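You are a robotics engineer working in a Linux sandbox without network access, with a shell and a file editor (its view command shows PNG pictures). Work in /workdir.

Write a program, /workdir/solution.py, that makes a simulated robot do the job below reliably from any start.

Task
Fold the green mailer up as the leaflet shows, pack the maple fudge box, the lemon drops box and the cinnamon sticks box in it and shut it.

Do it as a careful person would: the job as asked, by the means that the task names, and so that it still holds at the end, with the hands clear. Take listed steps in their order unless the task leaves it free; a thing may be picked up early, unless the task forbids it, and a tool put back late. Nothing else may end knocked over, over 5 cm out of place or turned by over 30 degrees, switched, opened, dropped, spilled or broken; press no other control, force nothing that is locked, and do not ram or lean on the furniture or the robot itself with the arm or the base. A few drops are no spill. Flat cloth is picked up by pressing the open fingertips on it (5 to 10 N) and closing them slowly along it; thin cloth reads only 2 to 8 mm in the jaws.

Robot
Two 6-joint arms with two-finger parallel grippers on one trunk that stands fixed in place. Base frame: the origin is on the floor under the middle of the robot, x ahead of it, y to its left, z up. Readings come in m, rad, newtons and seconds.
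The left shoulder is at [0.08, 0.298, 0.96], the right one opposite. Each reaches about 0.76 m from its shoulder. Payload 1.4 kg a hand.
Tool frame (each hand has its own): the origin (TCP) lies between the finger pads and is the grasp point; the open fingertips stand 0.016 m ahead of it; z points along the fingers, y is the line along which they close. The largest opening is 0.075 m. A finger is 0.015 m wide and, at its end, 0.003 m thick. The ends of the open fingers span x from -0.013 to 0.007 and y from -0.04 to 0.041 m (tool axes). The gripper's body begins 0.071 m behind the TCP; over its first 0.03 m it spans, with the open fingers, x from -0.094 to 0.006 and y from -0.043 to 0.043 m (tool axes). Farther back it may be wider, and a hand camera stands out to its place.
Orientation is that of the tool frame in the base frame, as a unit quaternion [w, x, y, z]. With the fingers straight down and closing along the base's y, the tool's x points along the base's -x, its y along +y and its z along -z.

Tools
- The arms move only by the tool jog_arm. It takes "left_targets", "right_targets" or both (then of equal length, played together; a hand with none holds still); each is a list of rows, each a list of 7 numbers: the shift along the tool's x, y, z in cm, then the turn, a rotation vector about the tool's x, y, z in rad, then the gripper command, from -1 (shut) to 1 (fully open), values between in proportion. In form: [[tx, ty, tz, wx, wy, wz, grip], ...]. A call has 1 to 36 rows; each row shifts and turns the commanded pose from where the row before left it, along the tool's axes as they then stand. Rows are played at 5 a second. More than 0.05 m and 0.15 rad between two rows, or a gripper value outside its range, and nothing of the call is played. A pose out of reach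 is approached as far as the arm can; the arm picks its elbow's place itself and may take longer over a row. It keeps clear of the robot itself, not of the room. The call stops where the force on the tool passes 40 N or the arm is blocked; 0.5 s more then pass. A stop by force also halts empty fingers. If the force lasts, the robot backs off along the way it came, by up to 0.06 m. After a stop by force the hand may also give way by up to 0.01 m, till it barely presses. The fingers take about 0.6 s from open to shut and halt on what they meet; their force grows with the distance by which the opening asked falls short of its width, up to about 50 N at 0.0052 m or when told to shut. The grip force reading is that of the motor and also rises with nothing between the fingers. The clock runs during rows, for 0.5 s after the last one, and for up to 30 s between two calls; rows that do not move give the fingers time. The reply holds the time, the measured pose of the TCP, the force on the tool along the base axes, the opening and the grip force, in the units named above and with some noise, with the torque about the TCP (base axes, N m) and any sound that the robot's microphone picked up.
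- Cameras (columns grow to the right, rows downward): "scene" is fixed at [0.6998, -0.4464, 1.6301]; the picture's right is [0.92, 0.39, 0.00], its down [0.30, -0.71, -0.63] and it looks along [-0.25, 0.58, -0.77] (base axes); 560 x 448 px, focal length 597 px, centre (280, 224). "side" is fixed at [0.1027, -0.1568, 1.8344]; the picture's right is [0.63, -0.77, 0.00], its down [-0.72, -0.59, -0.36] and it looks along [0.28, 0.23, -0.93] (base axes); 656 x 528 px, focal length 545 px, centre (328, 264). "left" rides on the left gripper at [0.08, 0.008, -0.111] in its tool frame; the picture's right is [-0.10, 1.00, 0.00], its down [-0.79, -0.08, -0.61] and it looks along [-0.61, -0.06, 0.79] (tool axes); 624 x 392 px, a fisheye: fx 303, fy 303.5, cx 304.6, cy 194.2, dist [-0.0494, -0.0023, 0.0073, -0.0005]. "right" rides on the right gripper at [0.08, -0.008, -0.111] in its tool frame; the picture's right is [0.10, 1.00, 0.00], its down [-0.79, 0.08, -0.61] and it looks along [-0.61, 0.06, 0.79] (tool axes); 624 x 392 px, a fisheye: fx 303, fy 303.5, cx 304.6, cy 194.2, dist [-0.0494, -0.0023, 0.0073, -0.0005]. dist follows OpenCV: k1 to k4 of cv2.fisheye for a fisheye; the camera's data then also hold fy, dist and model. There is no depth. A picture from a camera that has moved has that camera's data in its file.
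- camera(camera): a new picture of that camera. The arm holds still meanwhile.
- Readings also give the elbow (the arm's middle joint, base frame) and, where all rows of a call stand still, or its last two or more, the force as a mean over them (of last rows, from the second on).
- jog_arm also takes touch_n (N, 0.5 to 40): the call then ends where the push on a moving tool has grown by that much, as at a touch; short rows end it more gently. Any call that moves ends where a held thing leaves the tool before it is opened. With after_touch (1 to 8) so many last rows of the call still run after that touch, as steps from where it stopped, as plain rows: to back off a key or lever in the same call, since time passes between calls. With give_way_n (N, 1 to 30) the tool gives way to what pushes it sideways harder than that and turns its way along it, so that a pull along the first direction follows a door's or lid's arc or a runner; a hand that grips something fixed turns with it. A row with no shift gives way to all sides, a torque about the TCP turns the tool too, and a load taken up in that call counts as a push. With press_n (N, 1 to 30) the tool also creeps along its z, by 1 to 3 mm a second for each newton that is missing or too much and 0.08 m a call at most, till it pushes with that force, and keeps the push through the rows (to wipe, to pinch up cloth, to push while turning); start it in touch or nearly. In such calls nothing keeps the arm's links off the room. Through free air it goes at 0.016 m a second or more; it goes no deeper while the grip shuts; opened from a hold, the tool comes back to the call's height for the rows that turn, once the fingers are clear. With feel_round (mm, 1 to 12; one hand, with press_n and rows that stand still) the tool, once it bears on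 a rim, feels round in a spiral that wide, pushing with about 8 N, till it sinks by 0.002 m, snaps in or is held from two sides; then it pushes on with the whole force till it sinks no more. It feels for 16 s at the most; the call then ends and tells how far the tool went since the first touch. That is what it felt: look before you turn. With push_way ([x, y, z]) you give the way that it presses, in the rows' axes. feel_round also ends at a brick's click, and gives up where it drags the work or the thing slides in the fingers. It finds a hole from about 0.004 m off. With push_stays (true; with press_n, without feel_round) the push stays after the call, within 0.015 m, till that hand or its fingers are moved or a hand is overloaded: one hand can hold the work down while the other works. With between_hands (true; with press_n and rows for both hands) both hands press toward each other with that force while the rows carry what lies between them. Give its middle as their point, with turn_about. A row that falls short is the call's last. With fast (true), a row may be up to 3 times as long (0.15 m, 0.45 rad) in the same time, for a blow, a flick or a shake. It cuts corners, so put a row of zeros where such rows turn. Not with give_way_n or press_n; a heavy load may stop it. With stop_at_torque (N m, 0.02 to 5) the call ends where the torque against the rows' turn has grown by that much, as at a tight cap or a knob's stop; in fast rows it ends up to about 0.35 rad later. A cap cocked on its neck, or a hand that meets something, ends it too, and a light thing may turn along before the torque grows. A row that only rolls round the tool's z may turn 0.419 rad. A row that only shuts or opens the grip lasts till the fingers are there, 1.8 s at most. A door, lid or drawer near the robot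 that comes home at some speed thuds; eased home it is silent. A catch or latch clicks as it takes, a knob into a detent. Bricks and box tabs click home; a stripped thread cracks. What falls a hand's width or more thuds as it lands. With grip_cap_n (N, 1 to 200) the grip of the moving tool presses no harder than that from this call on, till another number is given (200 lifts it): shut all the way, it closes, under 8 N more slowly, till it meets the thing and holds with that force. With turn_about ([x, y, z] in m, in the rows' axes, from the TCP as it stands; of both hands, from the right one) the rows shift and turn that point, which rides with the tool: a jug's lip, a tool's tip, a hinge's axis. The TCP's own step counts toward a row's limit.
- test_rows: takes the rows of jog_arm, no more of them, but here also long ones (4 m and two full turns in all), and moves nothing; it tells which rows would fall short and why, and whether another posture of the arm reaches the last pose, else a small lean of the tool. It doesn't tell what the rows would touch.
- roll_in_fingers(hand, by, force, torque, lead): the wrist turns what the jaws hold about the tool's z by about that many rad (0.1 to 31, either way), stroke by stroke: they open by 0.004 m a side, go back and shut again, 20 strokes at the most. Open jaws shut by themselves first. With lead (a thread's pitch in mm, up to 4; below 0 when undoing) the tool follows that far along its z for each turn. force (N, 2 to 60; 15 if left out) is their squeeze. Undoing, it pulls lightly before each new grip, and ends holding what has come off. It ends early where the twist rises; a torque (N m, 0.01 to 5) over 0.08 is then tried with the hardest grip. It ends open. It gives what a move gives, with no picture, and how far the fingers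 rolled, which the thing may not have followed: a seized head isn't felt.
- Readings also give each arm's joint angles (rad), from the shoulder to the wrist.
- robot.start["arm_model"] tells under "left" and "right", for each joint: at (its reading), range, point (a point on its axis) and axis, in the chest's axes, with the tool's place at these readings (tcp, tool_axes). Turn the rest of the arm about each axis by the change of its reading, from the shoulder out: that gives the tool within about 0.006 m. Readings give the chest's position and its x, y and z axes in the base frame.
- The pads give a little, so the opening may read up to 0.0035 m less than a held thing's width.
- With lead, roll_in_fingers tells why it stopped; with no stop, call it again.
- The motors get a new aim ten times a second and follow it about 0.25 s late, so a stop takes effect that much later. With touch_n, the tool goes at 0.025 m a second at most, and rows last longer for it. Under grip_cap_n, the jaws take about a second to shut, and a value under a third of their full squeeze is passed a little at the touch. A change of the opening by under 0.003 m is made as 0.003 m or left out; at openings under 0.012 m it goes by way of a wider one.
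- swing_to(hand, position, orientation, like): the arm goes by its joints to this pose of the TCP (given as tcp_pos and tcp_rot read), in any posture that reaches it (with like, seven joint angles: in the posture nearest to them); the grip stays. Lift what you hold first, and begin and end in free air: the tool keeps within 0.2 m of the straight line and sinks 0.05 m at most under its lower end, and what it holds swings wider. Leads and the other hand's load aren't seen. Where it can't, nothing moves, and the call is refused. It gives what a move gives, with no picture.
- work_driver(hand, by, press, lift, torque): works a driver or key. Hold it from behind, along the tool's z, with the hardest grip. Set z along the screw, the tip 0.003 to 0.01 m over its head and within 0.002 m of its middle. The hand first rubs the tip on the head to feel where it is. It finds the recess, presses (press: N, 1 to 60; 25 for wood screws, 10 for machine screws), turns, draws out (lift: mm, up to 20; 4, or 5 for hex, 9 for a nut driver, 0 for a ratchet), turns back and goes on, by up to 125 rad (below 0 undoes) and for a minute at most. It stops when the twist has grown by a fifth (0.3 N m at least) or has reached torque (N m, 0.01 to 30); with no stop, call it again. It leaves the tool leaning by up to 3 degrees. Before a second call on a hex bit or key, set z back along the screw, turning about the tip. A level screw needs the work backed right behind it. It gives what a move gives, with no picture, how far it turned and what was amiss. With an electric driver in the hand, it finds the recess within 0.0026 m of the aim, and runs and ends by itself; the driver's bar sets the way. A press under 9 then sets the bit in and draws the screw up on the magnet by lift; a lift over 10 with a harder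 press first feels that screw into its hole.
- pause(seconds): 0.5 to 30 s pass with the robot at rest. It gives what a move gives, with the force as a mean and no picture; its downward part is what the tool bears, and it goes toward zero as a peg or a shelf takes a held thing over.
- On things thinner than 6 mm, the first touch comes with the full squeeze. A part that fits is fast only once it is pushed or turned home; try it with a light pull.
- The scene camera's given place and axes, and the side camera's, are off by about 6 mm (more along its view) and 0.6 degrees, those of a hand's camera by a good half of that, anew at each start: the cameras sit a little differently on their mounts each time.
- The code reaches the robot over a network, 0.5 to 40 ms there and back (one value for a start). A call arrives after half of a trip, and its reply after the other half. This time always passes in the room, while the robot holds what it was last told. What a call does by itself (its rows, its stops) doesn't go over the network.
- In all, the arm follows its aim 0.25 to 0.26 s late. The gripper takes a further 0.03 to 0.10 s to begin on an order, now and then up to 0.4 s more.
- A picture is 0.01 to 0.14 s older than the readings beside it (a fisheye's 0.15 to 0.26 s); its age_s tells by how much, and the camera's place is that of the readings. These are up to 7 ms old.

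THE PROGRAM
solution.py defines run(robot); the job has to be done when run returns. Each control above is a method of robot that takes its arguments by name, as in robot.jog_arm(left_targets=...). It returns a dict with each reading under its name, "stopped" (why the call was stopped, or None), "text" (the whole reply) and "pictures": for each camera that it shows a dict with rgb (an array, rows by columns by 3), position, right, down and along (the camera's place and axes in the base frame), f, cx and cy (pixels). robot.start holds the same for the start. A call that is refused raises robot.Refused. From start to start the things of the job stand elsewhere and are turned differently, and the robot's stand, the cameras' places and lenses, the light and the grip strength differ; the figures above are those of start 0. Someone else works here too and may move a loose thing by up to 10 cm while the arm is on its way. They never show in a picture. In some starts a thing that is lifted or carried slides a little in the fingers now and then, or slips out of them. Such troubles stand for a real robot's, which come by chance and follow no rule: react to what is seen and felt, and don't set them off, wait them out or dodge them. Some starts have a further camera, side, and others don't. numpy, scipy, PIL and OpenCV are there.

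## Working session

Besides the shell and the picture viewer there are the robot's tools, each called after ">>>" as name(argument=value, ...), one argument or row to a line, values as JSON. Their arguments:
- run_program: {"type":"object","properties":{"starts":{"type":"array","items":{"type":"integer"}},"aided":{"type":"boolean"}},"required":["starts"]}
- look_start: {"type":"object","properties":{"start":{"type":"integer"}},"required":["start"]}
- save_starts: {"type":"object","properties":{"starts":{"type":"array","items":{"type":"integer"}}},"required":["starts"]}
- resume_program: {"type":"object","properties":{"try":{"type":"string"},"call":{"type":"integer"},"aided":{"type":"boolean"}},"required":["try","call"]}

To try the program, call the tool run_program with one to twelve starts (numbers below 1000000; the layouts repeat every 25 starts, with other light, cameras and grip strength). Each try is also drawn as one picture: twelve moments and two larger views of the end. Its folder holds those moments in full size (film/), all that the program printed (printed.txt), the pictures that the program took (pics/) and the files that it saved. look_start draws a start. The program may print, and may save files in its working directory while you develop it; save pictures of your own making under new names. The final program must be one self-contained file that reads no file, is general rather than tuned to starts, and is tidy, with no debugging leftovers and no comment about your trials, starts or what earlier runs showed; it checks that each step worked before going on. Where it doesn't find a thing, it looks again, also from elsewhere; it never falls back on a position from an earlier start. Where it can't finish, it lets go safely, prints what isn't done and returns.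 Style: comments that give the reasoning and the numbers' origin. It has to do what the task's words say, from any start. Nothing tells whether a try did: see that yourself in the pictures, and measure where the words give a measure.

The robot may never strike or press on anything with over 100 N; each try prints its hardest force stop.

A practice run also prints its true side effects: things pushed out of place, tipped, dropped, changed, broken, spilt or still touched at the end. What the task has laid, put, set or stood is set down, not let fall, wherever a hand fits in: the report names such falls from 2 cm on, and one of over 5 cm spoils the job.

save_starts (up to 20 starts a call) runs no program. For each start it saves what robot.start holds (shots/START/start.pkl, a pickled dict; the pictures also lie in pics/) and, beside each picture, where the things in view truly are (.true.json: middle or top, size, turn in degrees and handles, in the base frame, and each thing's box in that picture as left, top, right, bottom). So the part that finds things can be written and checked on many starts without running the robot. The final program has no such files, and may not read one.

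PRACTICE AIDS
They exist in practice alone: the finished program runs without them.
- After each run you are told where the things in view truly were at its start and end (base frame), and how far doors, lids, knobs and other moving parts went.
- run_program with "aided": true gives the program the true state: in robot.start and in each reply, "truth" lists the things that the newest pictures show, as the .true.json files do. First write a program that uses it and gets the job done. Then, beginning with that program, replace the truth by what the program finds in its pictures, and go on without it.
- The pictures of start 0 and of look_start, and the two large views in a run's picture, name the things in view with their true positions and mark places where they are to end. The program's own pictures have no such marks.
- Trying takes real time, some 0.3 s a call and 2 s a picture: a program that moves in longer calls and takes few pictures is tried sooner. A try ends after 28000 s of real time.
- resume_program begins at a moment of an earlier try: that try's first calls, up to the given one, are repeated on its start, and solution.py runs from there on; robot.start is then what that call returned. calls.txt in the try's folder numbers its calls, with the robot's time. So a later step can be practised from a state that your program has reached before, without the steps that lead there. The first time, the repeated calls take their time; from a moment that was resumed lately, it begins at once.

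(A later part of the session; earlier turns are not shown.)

```bash
cd /workdir; cat src/c_shape.py src/d_mailer.py src/e_plan.py
```

```text
# ------------------------------------------------------- the robot's shape
# Measured on pictures that one hand took of the other (mm, tool axes). A finger is a
# fin: at each depth behind its tip it has a thickness and reaches that far to -x.
TIP = 0.016
FIN = np.array([[0, 2.5, -5], [5, 4, -9], [10, 5, -13], [20, 8, -23], [30, 11, -33], [40, 14, -43],
                [50, 17.5, -54], [60, 21, -70], [70, 25, -94], [85, 25, -94]])
FINGER = np.array([[x, y, 16 - depth] for depth, thick, back in FIN
                   for x in np.linspace(6, back, 2 + int(depth // 18)) for y in (0, thick)]) / 1000
FINGER_EDGES = np.array([[x, y, 16 - depth] for depth in np.arange(0, 70, 2.5)
                         for x in (6, np.interp(depth, FIN[:, 0], FIN[:, 2]))
                         for y in (0, np.interp(depth, FIN[:, 0], FIN[:, 1]))]) / 1000
HAND_BALLS = np.array([[x, y, -84, 16] for x in (-8, -44, -80) for y in (-30, 0, 30)]
                      + [[-44, 0, z, 32] for z in (-115, -145, -175, -200)] + [[-78, 0, -118, 22]]
                      + [[15, 0, -100, 9], [35, 0, -103, 9], [55, 0, -105, 9], [84, 0, -114, 21]]) / 1000


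def finger_points(p, R, opening):
    both = np.vstack([(FINGER + opening / 2 * Y) * [1, side, 1] for side in (1, -1)])
    return p[..., None, :] + both @ np.swapaxes(R, -1, -2)


def arm_balls(hand, q):
    """Balls that cover the hand's body, the wrist motors and the two long links."""
    p, R, at, axes = forward(hand, q)
    shoulder, elbow, wrist, roll = (at[..., i, :] for i in range(1, 5))
    across, hinge = axes[..., 3, :], axes[..., 4, :]
    balls = [(roll + 0.045 * hinge, 0.034), (roll + 0.072 * hinge, 0.036), (wrist + 0.05 * hinge, 0.036),
             (wrist + 0.012 * across, 0.038), (wrist - 0.012 * across, 0.038)]
    balls += [(elbow + k * (wrist - elbow), r) for k, r in ((0, 0.05), (0.2, 0.055), (0.4, 0.045), (0.6, 0.04), (0.8, 0.038))]
    balls += [(shoulder + k * (elbow - shoulder), 0.042) for k in (0.4, 0.7)]
    centres = np.concatenate([p[..., None, :] + HAND_BALLS[:, :3] @ np.swapaxes(R, -1, -2),
                              np.stack([c for c, _ in balls], -2)], -2)
    return centres, np.r_[HAND_BALLS[:, 3], [r for _, r in balls]]


def box_gap(points, low, high):
    """Signed distance from points to a box along the axes."""
    d = np.maximum(low - points, points - high)
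    return np.linalg.norm(np.maximum(d, 0), axis=-1) + np.minimum(d.max(-1), 0)


# -------------------------------------------------------------- the mailer
# The blank's cut, measured on hand-camera pictures (mm; x to its right, y to its lid).
# Each panel: its parent, a point of its crease, the way it points, and its outline.
TABLE, CARD = 0.75, 0.003
SIDES = {'L': -1, 'R': 1}


def cut_blank():
    def both(half):
        return half + [(-x, y) for x, y in half[::-1]]
    ear = [(90, 59), (140, 59), (143, 62), (143, 109.5), (118, 123.7), (90, 125)]
    wing = [(82, 128.5), (99.3, 134.1), (113.5, 142.8), (129.3, 157.7), (144.4, 177), (144.4, 209.6), (82, 231.8)]
    cut = {'floor': (None, (0, 0), (0, 1), both([(93.3, -56.6), (93.3, 56.6)])),
           'front': ('floor', (0, -56.6), (0, -1), both([(90, -127.5), (90, -56.6)])),
           'back': ('floor', (0, 56.6), (0, 1), both([(90, 56.6), (90, 127.4)])),
           'lid': ('back', (0, 127.4), (0, 1), both([(82, 127.4), (82, 237)])),
           'tuck': ('lid', (0, 237), (0, 1), both([(77.7, 237), (77.7, 279), (74.5, 291), (65.7, 299.9), (53.7, 303.1)]))}
    for side, s in SIDES.items():
        for name, parent, at, outline in (
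                ('front ear', 'front', 90, [(x, -y) for x, y in ear]), ('back ear', 'back', 90, ear),
                ('wing', 'lid', 82, wing),
                ('outer', 'floor', 93.3, [(93.3, -58.2), (164.3, -58.2), (164.3, 58.2), (93.3, 58.2)]),
                ('top', 'outer ' + side, 164.3, [(164.3, -54), (171, -54), (171, 54), (164.3, 54)]),
                ('inner', 'top ' + side, 171, [(171, -54), (240.7, -51), (240.7, 51), (171, 54)])):
            cut[f'{name} {side}'] = (parent, (s * at, 0), (s, 0), [(s * x, y) for x, y in outline])
    return cut


class Panel:
    def __init__(self, parent, crease, way, outline):
        self.parent, self.crease, self.way = parent, np.r_[crease, 0] / 1000, np.r_[way, 0.0]
        self.axis = np.cross(self.way, Z)
        self.corners = np.c_[outline, np.zeros(len(outline))] / 1000
        self.edges = np.roll(self.corners, -1, 0) - self.corners
        self.middle = self.corners.mean(0)
        normals = unit(np.cross(self.edges, Z))
        self.normals = normals * np.sign(dot(normals, self.corners - self.middle))[:, None]
        self.limits = dot(self.normals, self.corners)
        self.rim = np.vstack([a + e * np.arange(0, 1, 1 / np.ceil(np.linalg.norm(e) / 0.008))[:, None]
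                              for a, e in zip(self.corners, self.edges)])

    def outside(self, flat):
        return (flat @ self.normals.T - self.limits).max(-1)


PANELS = {name: Panel(*v) for name, v in cut_blank().items()}
CREASES = list(PANELS)[1:]
INDEX = {name: 6 + k for k, name in enumerate(CREASES)}


class Mailer:
    """Its state: the floor's shift and turn (x, y, z, tilt, tilt, yaw) and each crease's angle."""

    def __init__(self, state):
        self.state = np.array(state, float)
        self.yaw, self.place = self.state[5], self.state[[0, 1, 5]]
        self.axes = turn(self.yaw * Z)
        self.origin = np.r_[self.state[:2], TABLE]
        self.frames = {'floor': (turn([*self.state[3:5], 0]) @ self.axes, self.origin + (self.state[2] + CARD / 2) * Z)}
        for name in CREASES:
            panel = PANELS[name]
            R, t = self.frames[panel.parent]
            folded = R @ turn(panel.axis * self.state[INDEX[name]])
            self.frames[name] = folded, t + (R - folded) @ panel.crease

    def angle(self, name):
        return self.state[INDEX[name]] / DEG

    def bent(self, angles):
        state = self.state.copy()
        for name, angle in angles.items():
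            state[INDEX[name]] = angle * DEG
        return Mailer(state)

    def placed(self, place=(0, 0, 0)):
        """The same shape, level on the table at another x, y and yaw; at zero, in its own frame."""
        return Mailer([*place[:2], 0, 0, 0, place[2], *self.state[6:]])

    def at(self, x, y, z):
        """A point given in mm from the floor's middle, z from the table."""
        return self.origin + self.axes @ [x, y, z] / 1000

    def on(self, name, x, y, z=0):
        """A point of a panel, given in mm as on the flat blank, z from the card's middle."""
        R, t = self.frames[name]
        return t + R @ [x, y, z] / 1000

    def way(self, name):
        return self.frames[name][0] @ PANELS[name].way

    def face(self, name):
        """The normal of the panel's inner face, which is up on the flat blank."""
        return self.frames[name][0][:, 2]

    def hinge(self, name):
        return self.frames[name][0] @ PANELS[name].axis

    def gap(self, points, names):
        gap = np.full(points.shape[:-1], 1.0)
        for name in names:
            R, t = self.frames[name]
            flat = (points - t) @ R
            a, b = PANELS[name].outside(flat), np.abs(flat[..., 2]) - CARD / 2
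            gap = np.minimum(gap, np.hypot(np.maximum(a, 0), np.maximum(b, 0)) + np.minimum(np.maximum(a, b), 0))
        return gap

    def rims(self, names=PANELS):
        return np.vstack([PANELS[name].rim @ self.frames[name][0].T + self.frames[name][1] for name in names])


# ---------------------------------------------------------------- planning
# The trunk's plate, the two arm mounts and the mast; test_rows refuses poses within
# about 0.02 m of them.
TRUNK = [((-0.1, -0.42, 0.81), (0.148, 0.42, 0.85)), ((0.01, 0.255, 0.85), (0.105, 0.345, 1.0)),
         ((0.01, -0.345, 0.85), (0.105, -0.255, 1.0)), ((-0.1, -0.05, 0.85), (0.04, 0.05, 1.8))]
ROOMY = 0.012    # more spare room than this is no better


def finger_gap(local, opening):
    """Distance from points in tool axes to the nearer finger, below zero inside it."""
    depth = TIP - local[..., 2]
    out = np.abs(local[..., 1]) - opening / 2
    thick, back = (np.interp(depth, FIN[:, 0] / 1000, FIN[:, k] / 1000) for k in (1, 2))
    return np.max([-depth, depth - 0.085, local[..., 0] - 0.006, 0.72 * (back - local[..., 0]), -out, 0.95 * (out - thick)], 0)


def hand_room(p, R, opening, mailer, touch=()):
    """Spare room (m) between tool poses and the mailer or the table; what is meant to be touched counts as roomy."""
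    centres, tips = p[:, None] + HAND_BALLS[:, :3] @ np.swapaxes(R, -1, -2), finger_points(p, R, opening)
    spare = [(centres[..., 2] - HAND_BALLS[:, 3]).min(-1) - TABLE - 0.004,
             tips[..., 2].min(-1) - TABLE + 0.014 * ('table' in touch)]
    if mailer is not None:
        spare.append((mailer.gap(centres, PANELS) - HAND_BALLS[:, 3]).min(-1) - 0.002)
        for names, grace in (([n for n in PANELS if n not in touch], 0), ([n for n in PANELS if n in touch], 0.014)):
            if names:
                rims = mailer.rims(names)
                rims = rims[np.all((rims > tips.min((0, 1)) - 0.02) & (rims < tips.max((0, 1)) + 0.02), 1)]
                spare.append(mailer.gap(tips, names).min(-1) + grace)
                spare.append(finger_gap((rims - p[:, None]) @ R, opening).min(-1, initial=1) + grace)
    return np.min(spare, 0)


class Room:
    """Everything but the mailer that an arm has to keep clear of."""

    def __init__(self):
        self.blocks = {}    # things on the table: origin, axes, low corner, high corner
        self.edge = None    # a point on the table's front edge, and the way onto the table

    def gap(self, points, guard=0.0):
        gaps = [box_gap(points, np.array(low), np.array(high)) - guard for low, high in TRUNK]
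        gaps += [box_gap((points - origin) @ axes, low, high) for origin, axes, low, high in self.blocks.values()]
        return np.min(gaps, 0)

    def inland(self, points):
        """How far points lie from the table's front edge."""
        return (points - self.edge[0]) @ self.edge[1]

    def clearance(self, hand, q, opening, rest=None, mailer=None):
        """Spare room (m) of each joint vector. The mailer counts for the links only: hand_room has the hand."""
        p, R, _, _ = forward(hand, q)
        centres, radii = arm_balls(hand, q)
        tips = finger_points(p, R, opening)
        points, size = np.concatenate([centres, tips], -2), np.r_[radii + 0.004, np.zeros(tips.shape[-2])]
        gap = self.gap(points, 0.018) - size
        gap[..., len(radii) - 2:len(radii)] = 1    # the upper arm stands on its mount
        spare = [0.12 * (joint_room(q) - 0.03), (centres[..., 2] - radii).min(-1) - TABLE - 0.004, gap.min(-1)]
        if rest is not None:
            apart = cdist(points.reshape(-1, 3), rest[0]) - rest[1]
            spare.append((apart.min(-1).reshape(gap.shape) - size).min(-1) - 0.018)
        if mailer is not None:
            links = slice(len(HAND_BALLS), None)
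            spare.append((mailer.gap(centres[:, links], PANELS) - radii[links]).min(-1) - 0.006)
        return np.min(spare, 0)


def arm_bulk(hand, q, opening):
    """An arm as an obstacle for the other one."""
    centres, radii = arm_balls(hand, q)
    p, R, _, _ = forward(hand, q)
    fins = np.array([[x, s * (opening * 500 + y), z] for s in (1, -1)
                     for x, y, z in ((-2, 2, 8), (-6, 4, -10), (-8, 6, -30), (-30, 6, -30), (-8, 10, -55), (-45, 10, -55), (-80, 10, -60))])
    return np.vstack([centres, p + fins @ R.T / 1000]), np.r_[radii, [0.008, 0.012, 0.015, 0.015, 0.018, 0.018, 0.018] * 2]


def spread(along, most, rolls=24, step=10):
    """Tool orientations whose fingers point within so many degrees of a direction."""
    first = tool_axes(along, np.cross(along, [0.6, 0.48, 0.64]))
    out = []
    for lean in np.arange(0, most + 1, step) * DEG:
        for way in np.linspace(0, 2 * np.pi, max(1, round(2 * np.pi * np.sin(lean) / (step * DEG))), endpoint=False):
            out.append(first @ turn(lean * np.array([np.cos(way), np.sin(way), 0])))
    spins = np.array([turn(2 * np.pi * k / rolls * Z) for k in range(rolls)])
    return (np.array(out)[:, None] @ spins).reshape(-1, 3, 3)


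def family(close, leans, tilts, along=-Z):
    """Orientations that close along a direction, either way round: leant about it, then tilted toward it."""
    side = unit(np.cross(close, along))
    return np.array([turn(side * tilt * DEG) @ turn(close * lean * DEG) @ tool_axes(along, way * close)
                     for way in (1, -1) for lean in leans for tilt in tilts])


def to_room(place, p, R=None):
    """From the frame of something that stands at x, y and yaw to the base frame."""
    axes = turn(place[2] * Z)
    p = p @ axes.T + [place[0], place[1], 0]
    return p if R is None else (p, axes @ R)


class Step:
    """One waypoint of a stroke: where a point of the tool is to be, for an orientation yet to be chosen.

    A tool point's y counts in half openings, so that it rides on a finger. With against, the
    fingers stand back from the point as far as their shape needs to just touch that panel.
    """

    def __init__(self, point, opening, mailer, touch=(), against=None, swing=np.eye(3),
                 force=0 * Z, torque=0 * Z, shut=False, back=0.0):
        self.point, self.opening, self.mailer, self.touch, self.against = point, opening, mailer, touch, against
        self.swing, self.force, self.torque, self.shut, self.back = swing, force, torque, shut, back

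    def but(self, **changes):
        return Step(**{**vars(self), **changes})

    def pose(self, R, tip):
        R = self.swing @ R
        p = self.point - (R @ (tip * [1, self.opening / 2, 1])[..., None])[..., 0]
        if self.against is None:
            return p - self.back * R[..., 2], R
        panel, (axes, origin) = PANELS[self.against], self.mailer.frames[self.against]
        away = unit(np.maximum(-axes[:, 2], [-1, -1, 0]) + 1e-6 * self.mailer.way(self.against))
        walls, limits = np.vstack([panel.normals, -Z]), np.r_[panel.limits, CARD / 2]
        rate, shift = walls @ (away @ axes) + 1e-9, 0
        for side in (1, -1) if self.opening < 0.01 else (tip[..., 1, None, None],):
            points = p[..., None, :] + (FINGER_EDGES + self.opening / 2 * Y) * (X + side * Y + Z) @ np.swapaxes(R, -1, -2)
            ends = (limits - (points - origin) @ axes @ walls.T) / rate
            leave, enter = ends[..., rate > 0].min(-1), ends[..., rate < 0].max(-1, initial=-1)
            shift = np.maximum(shift, np.where(enter < leave, leave, 0).max(-1))
        return p + shift[..., None] * away - self.back * R[..., 2], R


class Job:
    """A stroke in the mailer's own frame, with those hand orientations that fit the mailer's shape."""

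    def __init__(self, steps, options, tips, cost=0, tip_first=(), also=()):
        tips, cost = np.broadcast_to(tips, (len(options), 3)), cost + np.zeros(len(options))
        for step in tip_first:    # here the fingertip itself should push, not the finger's side
            p, R = step.pose(options, tips)
            cost = cost + 0.5 * np.linalg.norm(p + (R @ (tips * [1, step.opening / 2, 1])[..., None])[..., 0] - step.point, axis=1)
        alive, spare = np.flatnonzero(cost < 0.012), np.full(len(options), ROOMY)
        for step, mailer in [(step, step.mailer) for step in steps[::-1]] + [(steps[-1], mailer) for mailer in also]:
            if len(alive):
                spare[alive] = np.minimum(spare[alive], hand_room(*step.pose(options[alive], tips[alive]), step.opening, mailer, step.touch))
                alive = alive[spare[alive] > 0]
        self.steps, self.options, self.tips, self.cost, self.spare = steps, options[alive], tips[alive], cost[alive], spare[alive]
        self.poses = [step.pose(self.options, self.tips) for step in steps]

    def rank(self, room, hand, place, rest=None, links=True):
        """Each orientation's spare room less its cost, with the mailer at that place; -1 where it does not fit."""
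        spare = self.spare.copy()
        qs = [inverse(hand, *to_room(place, *pose)) for pose in self.poses]
        for step, q in zip(self.steps, qs):
            spare = np.minimum(spare, 0.12 * (joint_room(q) - 0.03))
            if step.force.any():    # a finger presses only where the table bears the card
                spare = np.minimum(spare, room.inland(to_room(place, step.point)) - 0.02)
        for step, q in zip(self.steps, qs):
            alive = spare > 0
            if alive.any():
                mailer = step.mailer.placed(place) if links and step.mailer else None
                spare[alive] = np.minimum(spare[alive], room.clearance(hand, q[alive], step.opening, rest, mailer))
        return np.where(spare > 0, spare - self.cost, -1)


class Stroke:
    """A job, with the hand and the orientation chosen for it."""

    def __init__(self, job, hand, k, score, place):
        self.job, self.hand, self.score, self.place = job, hand, score, place
        self.steps, self.R, self.tip = job.steps, job.options[k], job.tips[k]

    def pose(self, step):
        return to_room(self.place, *step.pose(self.R, self.tip))

    def joints(self, step):
        return inverse(self.hand, *self.pose(step))

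    def bulk(self):
        parts = [arm_bulk(self.hand, self.joints(step), step.opening) for step in self.steps]
        return np.vstack([centres for centres, _ in parts]), np.concatenate([radii for _, radii in parts])


def best_strokes(room, jobs, hand, place, rest=None, count=1, links=True):
    found = []
    for job in jobs:
        score = job.rank(room, hand, place, rest, links)
        found += [Stroke(job, hand, k, score[k], place) for k in np.argsort(-score)[:count] if score[k] > -1]
    return sorted(found, key=lambda stroke: -stroke.score)[:count]


def best_pair(room, jobs, holds, place, hands=HANDS, tries=4, links=True):
    """The best stroke for a working hand and, if holds are given, for the hand that holds the mailer meanwhile."""
    best = (-1, None, None)
    for hand in hands:
        for work in best_strokes(room, jobs, hand, place, None, tries if holds else 1, links):
            if work.score <= best[0]:
                break
            for hold in best_strokes(room, holds, other(hand), place, work.bulk(), 1, links) if holds else [None]:
                score = min(work.score, hold.score if hold else 1)
                if score > best[0]:
                    best = score, work, hold
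    return best


PARK = {'left': np.array([0.9, -0.25, 1.65, 1.3, 0, 0]), 'right': np.array([-0.9, -0.25, 1.65, 1.3, 0, 0])}


def route(room, hand, start, goal, opening, mailer, rest):
    """A way between two postures through free air, as joint vectors; by other postures where the straight one is blocked."""
    def leg(a, b, step=0.05):
        n = max(1, int(np.ceil(np.abs((b - a) * [1.2, 1.2, 1, 0.8, 0.8, 0.6]).max() / step)))
        return a + (b - a) * np.arange(1, n + 1)[:, None] / n

    def spare(q):
        return np.minimum(room.clearance(hand, q, opening, rest, mailer), hand_room(*forward(hand, q)[:2], opening, mailer))
    ends = spare(np.array([start, goal]))

    def clear(a, b):
        q = leg(a, b, 0.03)
        # near its two ends a way may be as tight as they are
        need = np.minimum(0.018, np.min([e - 0.003 + 0.04 * np.abs(q - x).max(1) for e, x in zip(ends, (start, goal))], 0))
        return np.all(spare(q[::5]) > need[::5]) and np.all(spare(q) > need)
    if clear(start, goal):
        return leg(start, goal, 0.075)
    rng = np.random.default_rng(0)
    trees = [{(): start}, {(): goal}]
    for k in range(1500):
        grow, meet = trees[k % 2], trees[1 - k % 2]
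        base = start + (goal - start) * rng.uniform(-0.1, 1.1)
        lift = np.array([0, -1, -0.1, 0.5, 0, 0]) * rng.uniform(0, 0.9)
        q = np.clip(base + lift + rng.normal(0, min(0.5, 0.12 + k / 500), 6), Q_LOW + 0.2, Q_HIGH - 0.2)
        key = min(grow, key=lambda n: np.abs(grow[n] - q).sum())
        q = grow[key] + (q - grow[key]) * min(1, rng.uniform(0.3, 1.5) / np.abs(q - grow[key]).max())
        if not clear(grow[key], q):
            continue
        key += (k,)
        grow[key] = q
        near = min(meet, key=lambda n: np.abs(meet[n] - q).sum())
        if clear(q, meet[near]):
            way = [grow[key[:i]] for i in range(len(key) + 1)] + [meet[near[:i]] for i in range(len(near), -1, -1)]
            way, short = way[::-1] if k % 2 else way, [start]
            while len(way) > 1:
                way = way[next(i for i in range(len(way) - 1, 0, -1) if i == 1 or clear(way[0], way[i])):]
                short.append(way[0])
            return np.vstack([leg(a, b, 0.075) for a, b in zip(short, short[1:])])
    raise Failed(f'no free way for the {hand} arm')
```

```bash
cd /workdir; cat src/f_see.py
```

```text
# ------------------------------------------------------------------ seeing
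# One Kalman filter holds the mailer's state, each arm's joint errors (a lasting part,
# and a passing part that changes with the posture) and each camera's seat on its mount.
CAMERAS = ('left', 'right', 'scene', 'side')
MAILER = slice(0, 6 + len(CREASES))
LASTING = {hand: slice(MAILER.stop + 12 * k, MAILER.stop + 12 * k + 6) for k, hand in enumerate(HANDS)}
PASSING = {hand: slice(s.stop, s.stop + 6) for hand, s in LASTING.items()}
MOUNT = {name: slice(MAILER.stop + 24 + 6 * k, MAILER.stop + 30 + 6 * k) for k, name in enumerate(CAMERAS)}
PASSING_SIZE = np.array([4, 6, 8, 9, 6, 8]) / 1000
LENS = np.array([0.0805, 0.008, -0.111])
# The fingers' outline as their own camera sees it (mm; y from the pad's face).
FINGER_OUTLINE = np.array([[6, 11.0, -19], [6, 7.9, -10], [5.5, 2.5, 16], [5.5, 0, 16], [-5, 0, 16], [-22.3, 0, -4], [-28, 0, -12]]) / 1000
SUBTREE = {name: [name] for name in PANELS}
for _name in CREASES[::-1]:
    SUBTREE[PANELS[_name].parent] += SUBTREE[_name]


class View:
    """A picture, and the camera's pose as the filter corrects it."""

    def __init__(self, name, picture, arms):
        self.name, self.data = name, picture
        self.rgb = gaussian_filter(picture['rgb'].astype(np.float32), (0.7, 0.7, 0))
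        r, g, b = np.moveaxis(self.rgb, -1, 0)
        self.light = (r + g + b) / 3
        self.excess = g - (r + b) / 2
        self.green = (g - r) / (self.light + 15)    # card about 0.5, grey 0, wood below 0
        self.read = np.array(picture['position']), Rotation.from_matrix(np.array([picture[k] for k in ('right', 'down', 'along')]).T).as_matrix()
        self.arms = {hand: (arm.q_read - arm.slack(), arm.width) for hand, arm in arms.items()}
        if name in HANDS:
            p, R = arms[name].pose_read
            self.seat = R.T @ (self.read[0] - p), R.T @ self.read[1]

    def place(self, state):
        self.joints = {hand: q + state[LASTING[hand]] + state[PASSING[hand]] for hand, (q, _) in self.arms.items()}
        p, R = self.read
        if self.name in HANDS:
            self.tool = forward(self.name, self.joints[self.name])
            p, R = self.tool[0] + self.tool[1] @ self.seat[0], self.tool[1] @ self.seat[1]
        mount = state[MOUNT[self.name]]
        self.eye, self.axes = p + R @ mount[:3], R @ turn(mount[3:])

    def project(self, points):
        d = self.data
        x, y, z = np.moveaxis((points - self.eye) @ self.axes, -1, 0)
        if 'dist' not in d:
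            z = np.maximum(z, 1e-3)
            return np.stack([d['cx'] + d['f'] * x / z, d['cy'] + d['f'] * y / z], -1)
        r = np.maximum(np.hypot(x, y), 1e-9)
        a = np.minimum(np.arctan2(r, z), 1.5)
        s = a * np.polyval([*d['dist'][::-1], 1], a * a) / r
        return np.stack([d['cx'] + d['f'] * x * s, d['cy'] + d['fy'] * y * s], -1)

    def rays(self, pixels):
        d = self.data
        u = (pixels - [d['cx'], d['cy']]) / [d['f'], d.get('fy', d['f'])]
        r = np.maximum(np.linalg.norm(u, axis=-1, keepdims=True), 1e-9)
        a = np.arctan(r)
        if 'dist' in d:
            for _ in range(6):
                a = r / np.polyval([*d['dist'][::-1], 1], a * a)
        return np.concatenate([u / r * np.sin(a), np.cos(a)], -1) @ self.axes.T

    def sample(self, image, pixels):
        return map_coordinates(image, [pixels[..., 1], pixels[..., 0]], order=1, mode='nearest')

    def shows(self, points, pad=0.006):
        """Which points are in the picture and not behind the robot."""
        pixels = self.project(points)
        rows, columns = self.light.shape
        far = np.linalg.norm(points - self.eye, axis=-1)
        rays = (points - self.eye) / far[..., None]
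        seen = np.all((pixels > 4) & (pixels < [columns - 5, rows - 5]), -1) & (rays @ self.axes[:, 2] > 0.5)
        for hand, q in self.joints.items():
            opening = self.arms[hand][1]
            if hand == self.name:
                p, R = self.tool[:2]
                mask = np.zeros((rows, columns), np.uint8)
                plate = np.array([[x, y, z] for x in (0.008, -0.094) for y in (-0.062, 0.062) for z in (-0.056, -0.097)])
                for part in (*np.split(finger_points(p, R, opening), 2), p + plate @ R.T):
                    cv2.fillConvexPoly(mask, cv2.convexHull(self.project(part).astype(np.int32)), 1)
                mask[mask[:, columns // 2].argmax() if opening > 0.03 else rows * 5 // 6:] = 1
                seen &= self.sample(cv2.dilate(mask, np.ones((13, 13), np.uint8)), pixels) == 0
            else:
                centres, radii = arm_bulk(hand, q, opening)
                along = np.clip(rays @ (centres - self.eye).T, 0, far[..., None])
                seen &= np.all(np.linalg.norm(self.eye + along[..., None] * rays[..., None, :] - centres, axis=-1) > radii + pad, -1)
        for low, high in TRUNK:
            a, b = (np.array(low) - self.eye) / rays, (np.array(high) + pad - self.eye) / rays
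            enter, leave = np.minimum(a, b).max(-1), np.maximum(a, b).min(-1)
            seen &= ~((enter < leave) & (enter < far) & (leave > 0))
        return seen

    def hits(self, mailer, pixels):
        """The nearest panel along each pixel's ray (-1 for none), and how far off it is."""
        rays = self.rays(pixels)
        which, far = np.full(rays.shape[:-1], -1), np.full(rays.shape[:-1], 9.0)
        for k, (name, panel) in enumerate(PANELS.items()):
            R, t = mailer.frames[name]
            eye, way = (self.eye - t) @ R, rays @ R
            for z in (-CARD / 2, CARD / 2):
                s = (z - eye[2]) / (way[..., 2] + 1e-12)
                hit = (s > 0) & (s < far) & (panel.outside(eye + s[..., None] * way) < 1e-4)
                which[hit], far[hit] = k, s[hit]
        return which, far

    def camera_motion(self, points):
        """How points seem to move, for each entry of the filter that moves this camera."""
        moves = np.zeros((len(points), MOUNT['side'].stop, 3))
        moves[:, MOUNT[self.name]] = -np.concatenate([self.axes.T + 0 * points[:, None], np.cross(self.axes.T, (points - self.eye)[:, None])], 1)
        if self.name in HANDS:
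            moves[:, LASTING[self.name]] = moves[:, PASSING[self.name]] = -np.cross(self.tool[3], points[:, None] - self.tool[2])
        return moves

    def slope(self, points, normals):
        """Pixels along each normal for a metre along each base axis."""
        return dot((self.project(points[:, None] + 1e-4 * np.eye(3)) - self.project(points)[:, None]) / 1e-4, normals[:, None])

    def normals(self, points, along, outward):
        pixels = self.project(points)
        t = unit(self.project(points + 1e-4 * along) - pixels + 1e-12)
        n = np.c_[t[:, 1], -t[:, 0]]
        return pixels, n * np.sign(dot(self.project(points + 1e-4 * outward) - pixels, n) + 1e-15)[:, None]


def rim_samples():
    rows = []
    for k, panel in enumerate(PANELS.values()):
        for j, (a, e, n) in enumerate(zip(panel.corners, panel.edges, panel.normals)):
            count = int(np.linalg.norm(e) / 0.005)
            rows += [[k, 10 * k + j, *(a + e * (i + 0.5) / count), *unit(e), *n] for i in range(count) if count > 1]
    rows = np.array(rows)
    notch = (np.abs(rows[:, 2]) < 0.014) & (rows[:, 3] < -0.12)
    tabs = (np.abs(rows[:, 2]) > 0.24) & (np.abs(np.abs(rows[:, 3]) - 0.03) < 0.014)
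    return rows[~notch & ~tabs]


RIM = rim_samples()


class Edges:
    """The mailer's edges that a view should show, each with its line of search."""

    def __init__(self, view, mailer):
        panel = RIM[:, 0].astype(int)
        R, t = (np.array([mailer.frames[name][k] for name in PANELS])[panel] for k in (0, 1))
        points, along, outward = (np.einsum('nij,nj->ni', R, RIM[:, k:k + 3]) for k in (2, 5, 8))
        points += t
        pixels, normals = view.normals(points, along, outward)
        # of the card's two faces, the one that lies farther out in the picture makes the outline
        thick = R[:, :, 2] * CARD / 2
        points += thick * np.sign(dot(view.project(points + thick) - pixels, normals))[:, None]
        pixels = view.project(points)
        far = np.linalg.norm(points - view.eye, axis=1)
        (inside, near), (outside, beyond) = (view.hits(mailer, pixels + d * normals) for d in (-1.5, 2.5))
        free = (outside < 0) & (view.hits(mailer, pixels + 6 * normals)[0] < 0)
        keep = view.shows(points) & (inside >= 0) & (near > far - 0.012) & free
        self.points, self.pixels, self.normals, self.far = points[keep], pixels[keep], normals[keep], far[keep]
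        self.panel, self.edge, self.free = panel[keep], RIM[keep, 1].astype(int), free[keep]
        moves = view.camera_motion(self.points)
        moves[:, :3], moves[:, 3:6] = np.eye(3), np.cross(np.eye(3), (self.points - mailer.frames['floor'][1])[:, None])
        names = np.array(list(PANELS))[self.panel]
        for name in CREASES:
            R, t = mailer.frames[name]
            moved = np.isin(names, SUBTREE[name])
            moves[moved, INDEX[name]] = np.cross(mailer.hinge(name), self.points[moved] - t - R @ PANELS[name].crease)
        self.slopes = np.einsum('nij,nj->ni', moves, view.slope(self.points, self.normals))


def find_steps(view, image, pixels, normals, reach):
    """Along each normal, the likeliest step from card to something else: its offset, and whether there is one."""
    s = np.arange(-reach.max(initial=0) // 1 - 3, reach.max(initial=0) + 3.6, 0.5)
    line = pixels[:, None] + normals[:, None] * s[:, None]
    green, excess = view.sample(image, line), view.sample(view.excess, line)
    rows, columns = view.light.shape
    inside = np.all((line > 1) & (line < [columns - 2, rows - 2]), -1)
    mid, before, after = s[4:-4], green[:, :-8], green[:, 8:]
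    drop = np.clip(before, -0.3, 0.35) - np.clip(after, -0.3, 0.35)
    fall = excess[:, 3:-5] - excess[:, 5:-3]
    peak = (fall >= np.roll(fall, 1, 1)) & (fall >= np.roll(fall, -1, 1)) & inside[:, :-8] & inside[:, 8:]
    score = drop * peak * (before > 0.12) * (after < 0.55 * before) * (np.abs(mid) <= reach[:, None]) * (drop > 0.15)
    k = np.clip((score * np.exp(-(mid / reach[:, None]) ** 2)).argmax(1), 1, len(mid) - 2)
    n = np.arange(len(k))
    a, b, c = fall[n, k - 1], fall[n, k], fall[n, k + 1]
    return mid[k] + np.clip(0.25 * (c - a) / np.maximum(2 * b - a - c, 1e-6), -0.5, 0.5), score[n, k] > 0


class Tracker:
    def __init__(self, arms):
        self.arms = arms
        size = np.zeros(MOUNT['side'].stop)
        size[MAILER] = [0.02, 0.02, 0.0003, 0.001, 0.001, 0.1] + [0.002] * len(CREASES)
        for name in CAMERAS:    # the task's figures for the mounts; for the joints, its 2 to 6 degrees
            size[MOUNT[name]] = np.array([0.006, 0.006, 0.009, 0.0105, 0.0105, 0.0105]) * (0.6 if name in HANDS else 1)
        for hand in HANDS:
            size[LASTING[hand]], size[PASSING[hand]] = [0.02, 0.03, 0.04, 0.04, 0.04, 0.04], PASSING_SIZE
        self.state, self.spread = np.zeros(len(size)), np.diag(size ** 2)
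        self.posture = {hand: arms[hand].q_read for hand in HANDS}

    @property
    def mailer(self):
        return Mailer(self.state[MAILER])

    def sigma(self, name):
        return np.sqrt(self.spread[INDEX[name], INDEX[name]]) / DEG

    def reset(self, index, value, size):
        self.state[index] = value
        self.spread[index] = self.spread[:, index] = 0
        self.spread[index, index] = size ** 2

    def expect(self, angles, size):
        for name, angle in angles.items():
            self.reset(INDEX[name], angle * DEG, size * DEG)

    def loosen(self, shift, angle):
        """The mailer may have slid by so many metres and turned by so many degrees."""
        for k, size in ((0, shift), (1, shift), (5, angle * DEG)):
            self.spread[k, k] += size ** 2

    def follow_arms(self):
        for hand, arm in self.arms.items():
            moved = np.abs(arm.q_read - self.posture[hand])
            keep = np.exp(-np.minimum(moved, 0.02) * 10 - moved.sum() / 2)
            s = PASSING[hand]
            self.state[s] *= keep
            self.spread[s] *= keep[:, None]
            self.spread[:, s] *= keep
            self.spread[s, s] += np.diag((1 - keep ** 2) * PASSING_SIZE ** 2)
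            self.posture[hand], arm.error = arm.q_read, self.state[LASTING[hand]] + self.state[s]

    def solve(self, state, slopes, offsets, sigmas, groups, scale):
        """One robust Gauss-Newton step. Samples along one edge share their errors, so they count as three."""
        share = np.minimum(1, 3 / np.bincount(groups)[groups]) / sigmas ** 2
        wanted = offsets + slopes @ (state - self.state)
        prior, left = np.linalg.inv(self.spread), offsets
        for k in range(6):
            weight = share / (1 + (left / np.maximum(scale / 1.5 ** k, sigmas)) ** 2) ** 2
            spread = np.linalg.inv(prior + slopes.T * weight @ slopes)
            change = spread @ (slopes.T @ (weight * wanted))
            left = wanted - slopes @ change
        return self.state + change, spread, left

    def fit(self, views, state=None, rounds=7):
        """Fits the model's edges to the pictures. Gives state, spread and, by panel, the edge samples expected and found."""
        state, spread = self.state if state is None else state, self.spread
        for k in range(rounds):
            parts = []
            for n, view in enumerate(views):
                view.place(state)
                e = Edges(view, Mailer(state[MAILER]))
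                pixel = view.data['f'] / e.far / 1000    # pixels to a millimetre
                doubt = np.sqrt(np.maximum(dot(e.slopes @ (spread + self.spread / 4 ** k), e.slopes), 0))
                reach = np.clip(2.5 * doubt + 2 + pixel, 3, 40)
                offsets, found = find_steps(view, view.green, e.pixels, e.normals, reach)
                parts.append((e.slopes, offsets, np.hypot(0.4, 0.45 * pixel), e.edge + 200 * n, reach, found, e.panel))
            slopes, offsets, sigmas, groups, reach, found, panel = map(np.concatenate, zip(*parts))
            good = found.copy()
            if found.any():
                state, spread, left = self.solve(state, slopes[found], offsets[found], sigmas[found], groups[found], reach[found])
                good[found] = np.abs(left) < 3 * sigmas[found]
                self.left = np.median(np.abs(left))
        return state, spread, np.bincount(panel, minlength=len(PANELS)), np.bincount(panel[good], minlength=len(PANELS))

    def accept(self, state, spread):
        self.state, self.spread = state, (spread + spread.T) / 2
        self.follow_arms()

    def fit_fingers(self, view):
        """Finds a hand camera's seat from its own open fingertips, seen against the card."""
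        state, opening = self.state, view.arms[view.name][1]
        # the dark fingers mirror some green, so here the plain excess of green tells card from finger
        card = 0.35 * view.excess / max(10, np.percentile(view.excess[120:240, 180:440], 75))
        t = np.linspace(0.1, 0.9, 6)[:, None]
        local = np.vstack([a + (b - a) * t for a, b in zip(FINGER_OUTLINE, FINGER_OUTLINE[1:])])
        along = np.repeat(np.diff(FINGER_OUTLINE, axis=0), len(t), 0)
        local, along, inward = (np.vstack([v * [1, s, 1] for s in (1, -1)]) for v in
                                (local + opening / 2 * Y, along, [0, 0.005, -0.02] - local))
        groups, shift = np.arange(len(local)) // len(t), np.zeros((len(local), 2))
        for k, reach in enumerate((4, 4, 3, 3)):
            view.place(state)
            p, R = view.tool[:2]
            points = p + local @ R.T
            pixels, normals = view.normals(points, along @ R.T, inward @ R.T)
            if k == 0:
                tries = np.stack(np.meshgrid(np.arange(-32, 33), np.arange(-26, 27)), -1).reshape(-1, 1, 2)
                fit = np.clip(view.sample(card, pixels + tries - 2 * normals) - view.sample(card, pixels + tries + 2 * normals), -0.3, 0.3)
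                shift = np.vstack([np.broadcast_to(tries[half.sum(1).argmax()], (half.shape[1], 2)) for half in np.split(fit, 2, 1)])
            offsets, found = find_steps(view, card, pixels + shift, normals, np.full(len(local), float(reach)))
            offsets, shift = offsets + dot(shift, normals), 0 * shift
            if min(half.mean() for half in np.split(found, 2)) < 0.5:
                return False
            slopes = np.einsum('nij,nj->ni', view.camera_motion(points), view.slope(points, normals))
            slopes[:, :MOUNT['left'].start] = 0
            state, spread, left = self.solve(state, slopes[found], offsets[found], np.full(found.sum(), 0.9), groups[found], np.full(found.sum(), 60.0 if k == 0 else 4.0))
        self.finger_left = np.array([np.mean(left[groups[found] == g]) if np.any(groups[found] == g) else np.nan for g in range(12)])
        if np.median(np.abs(left)) > 1:
            return False
        self.accept(state, spread)
        return True
```

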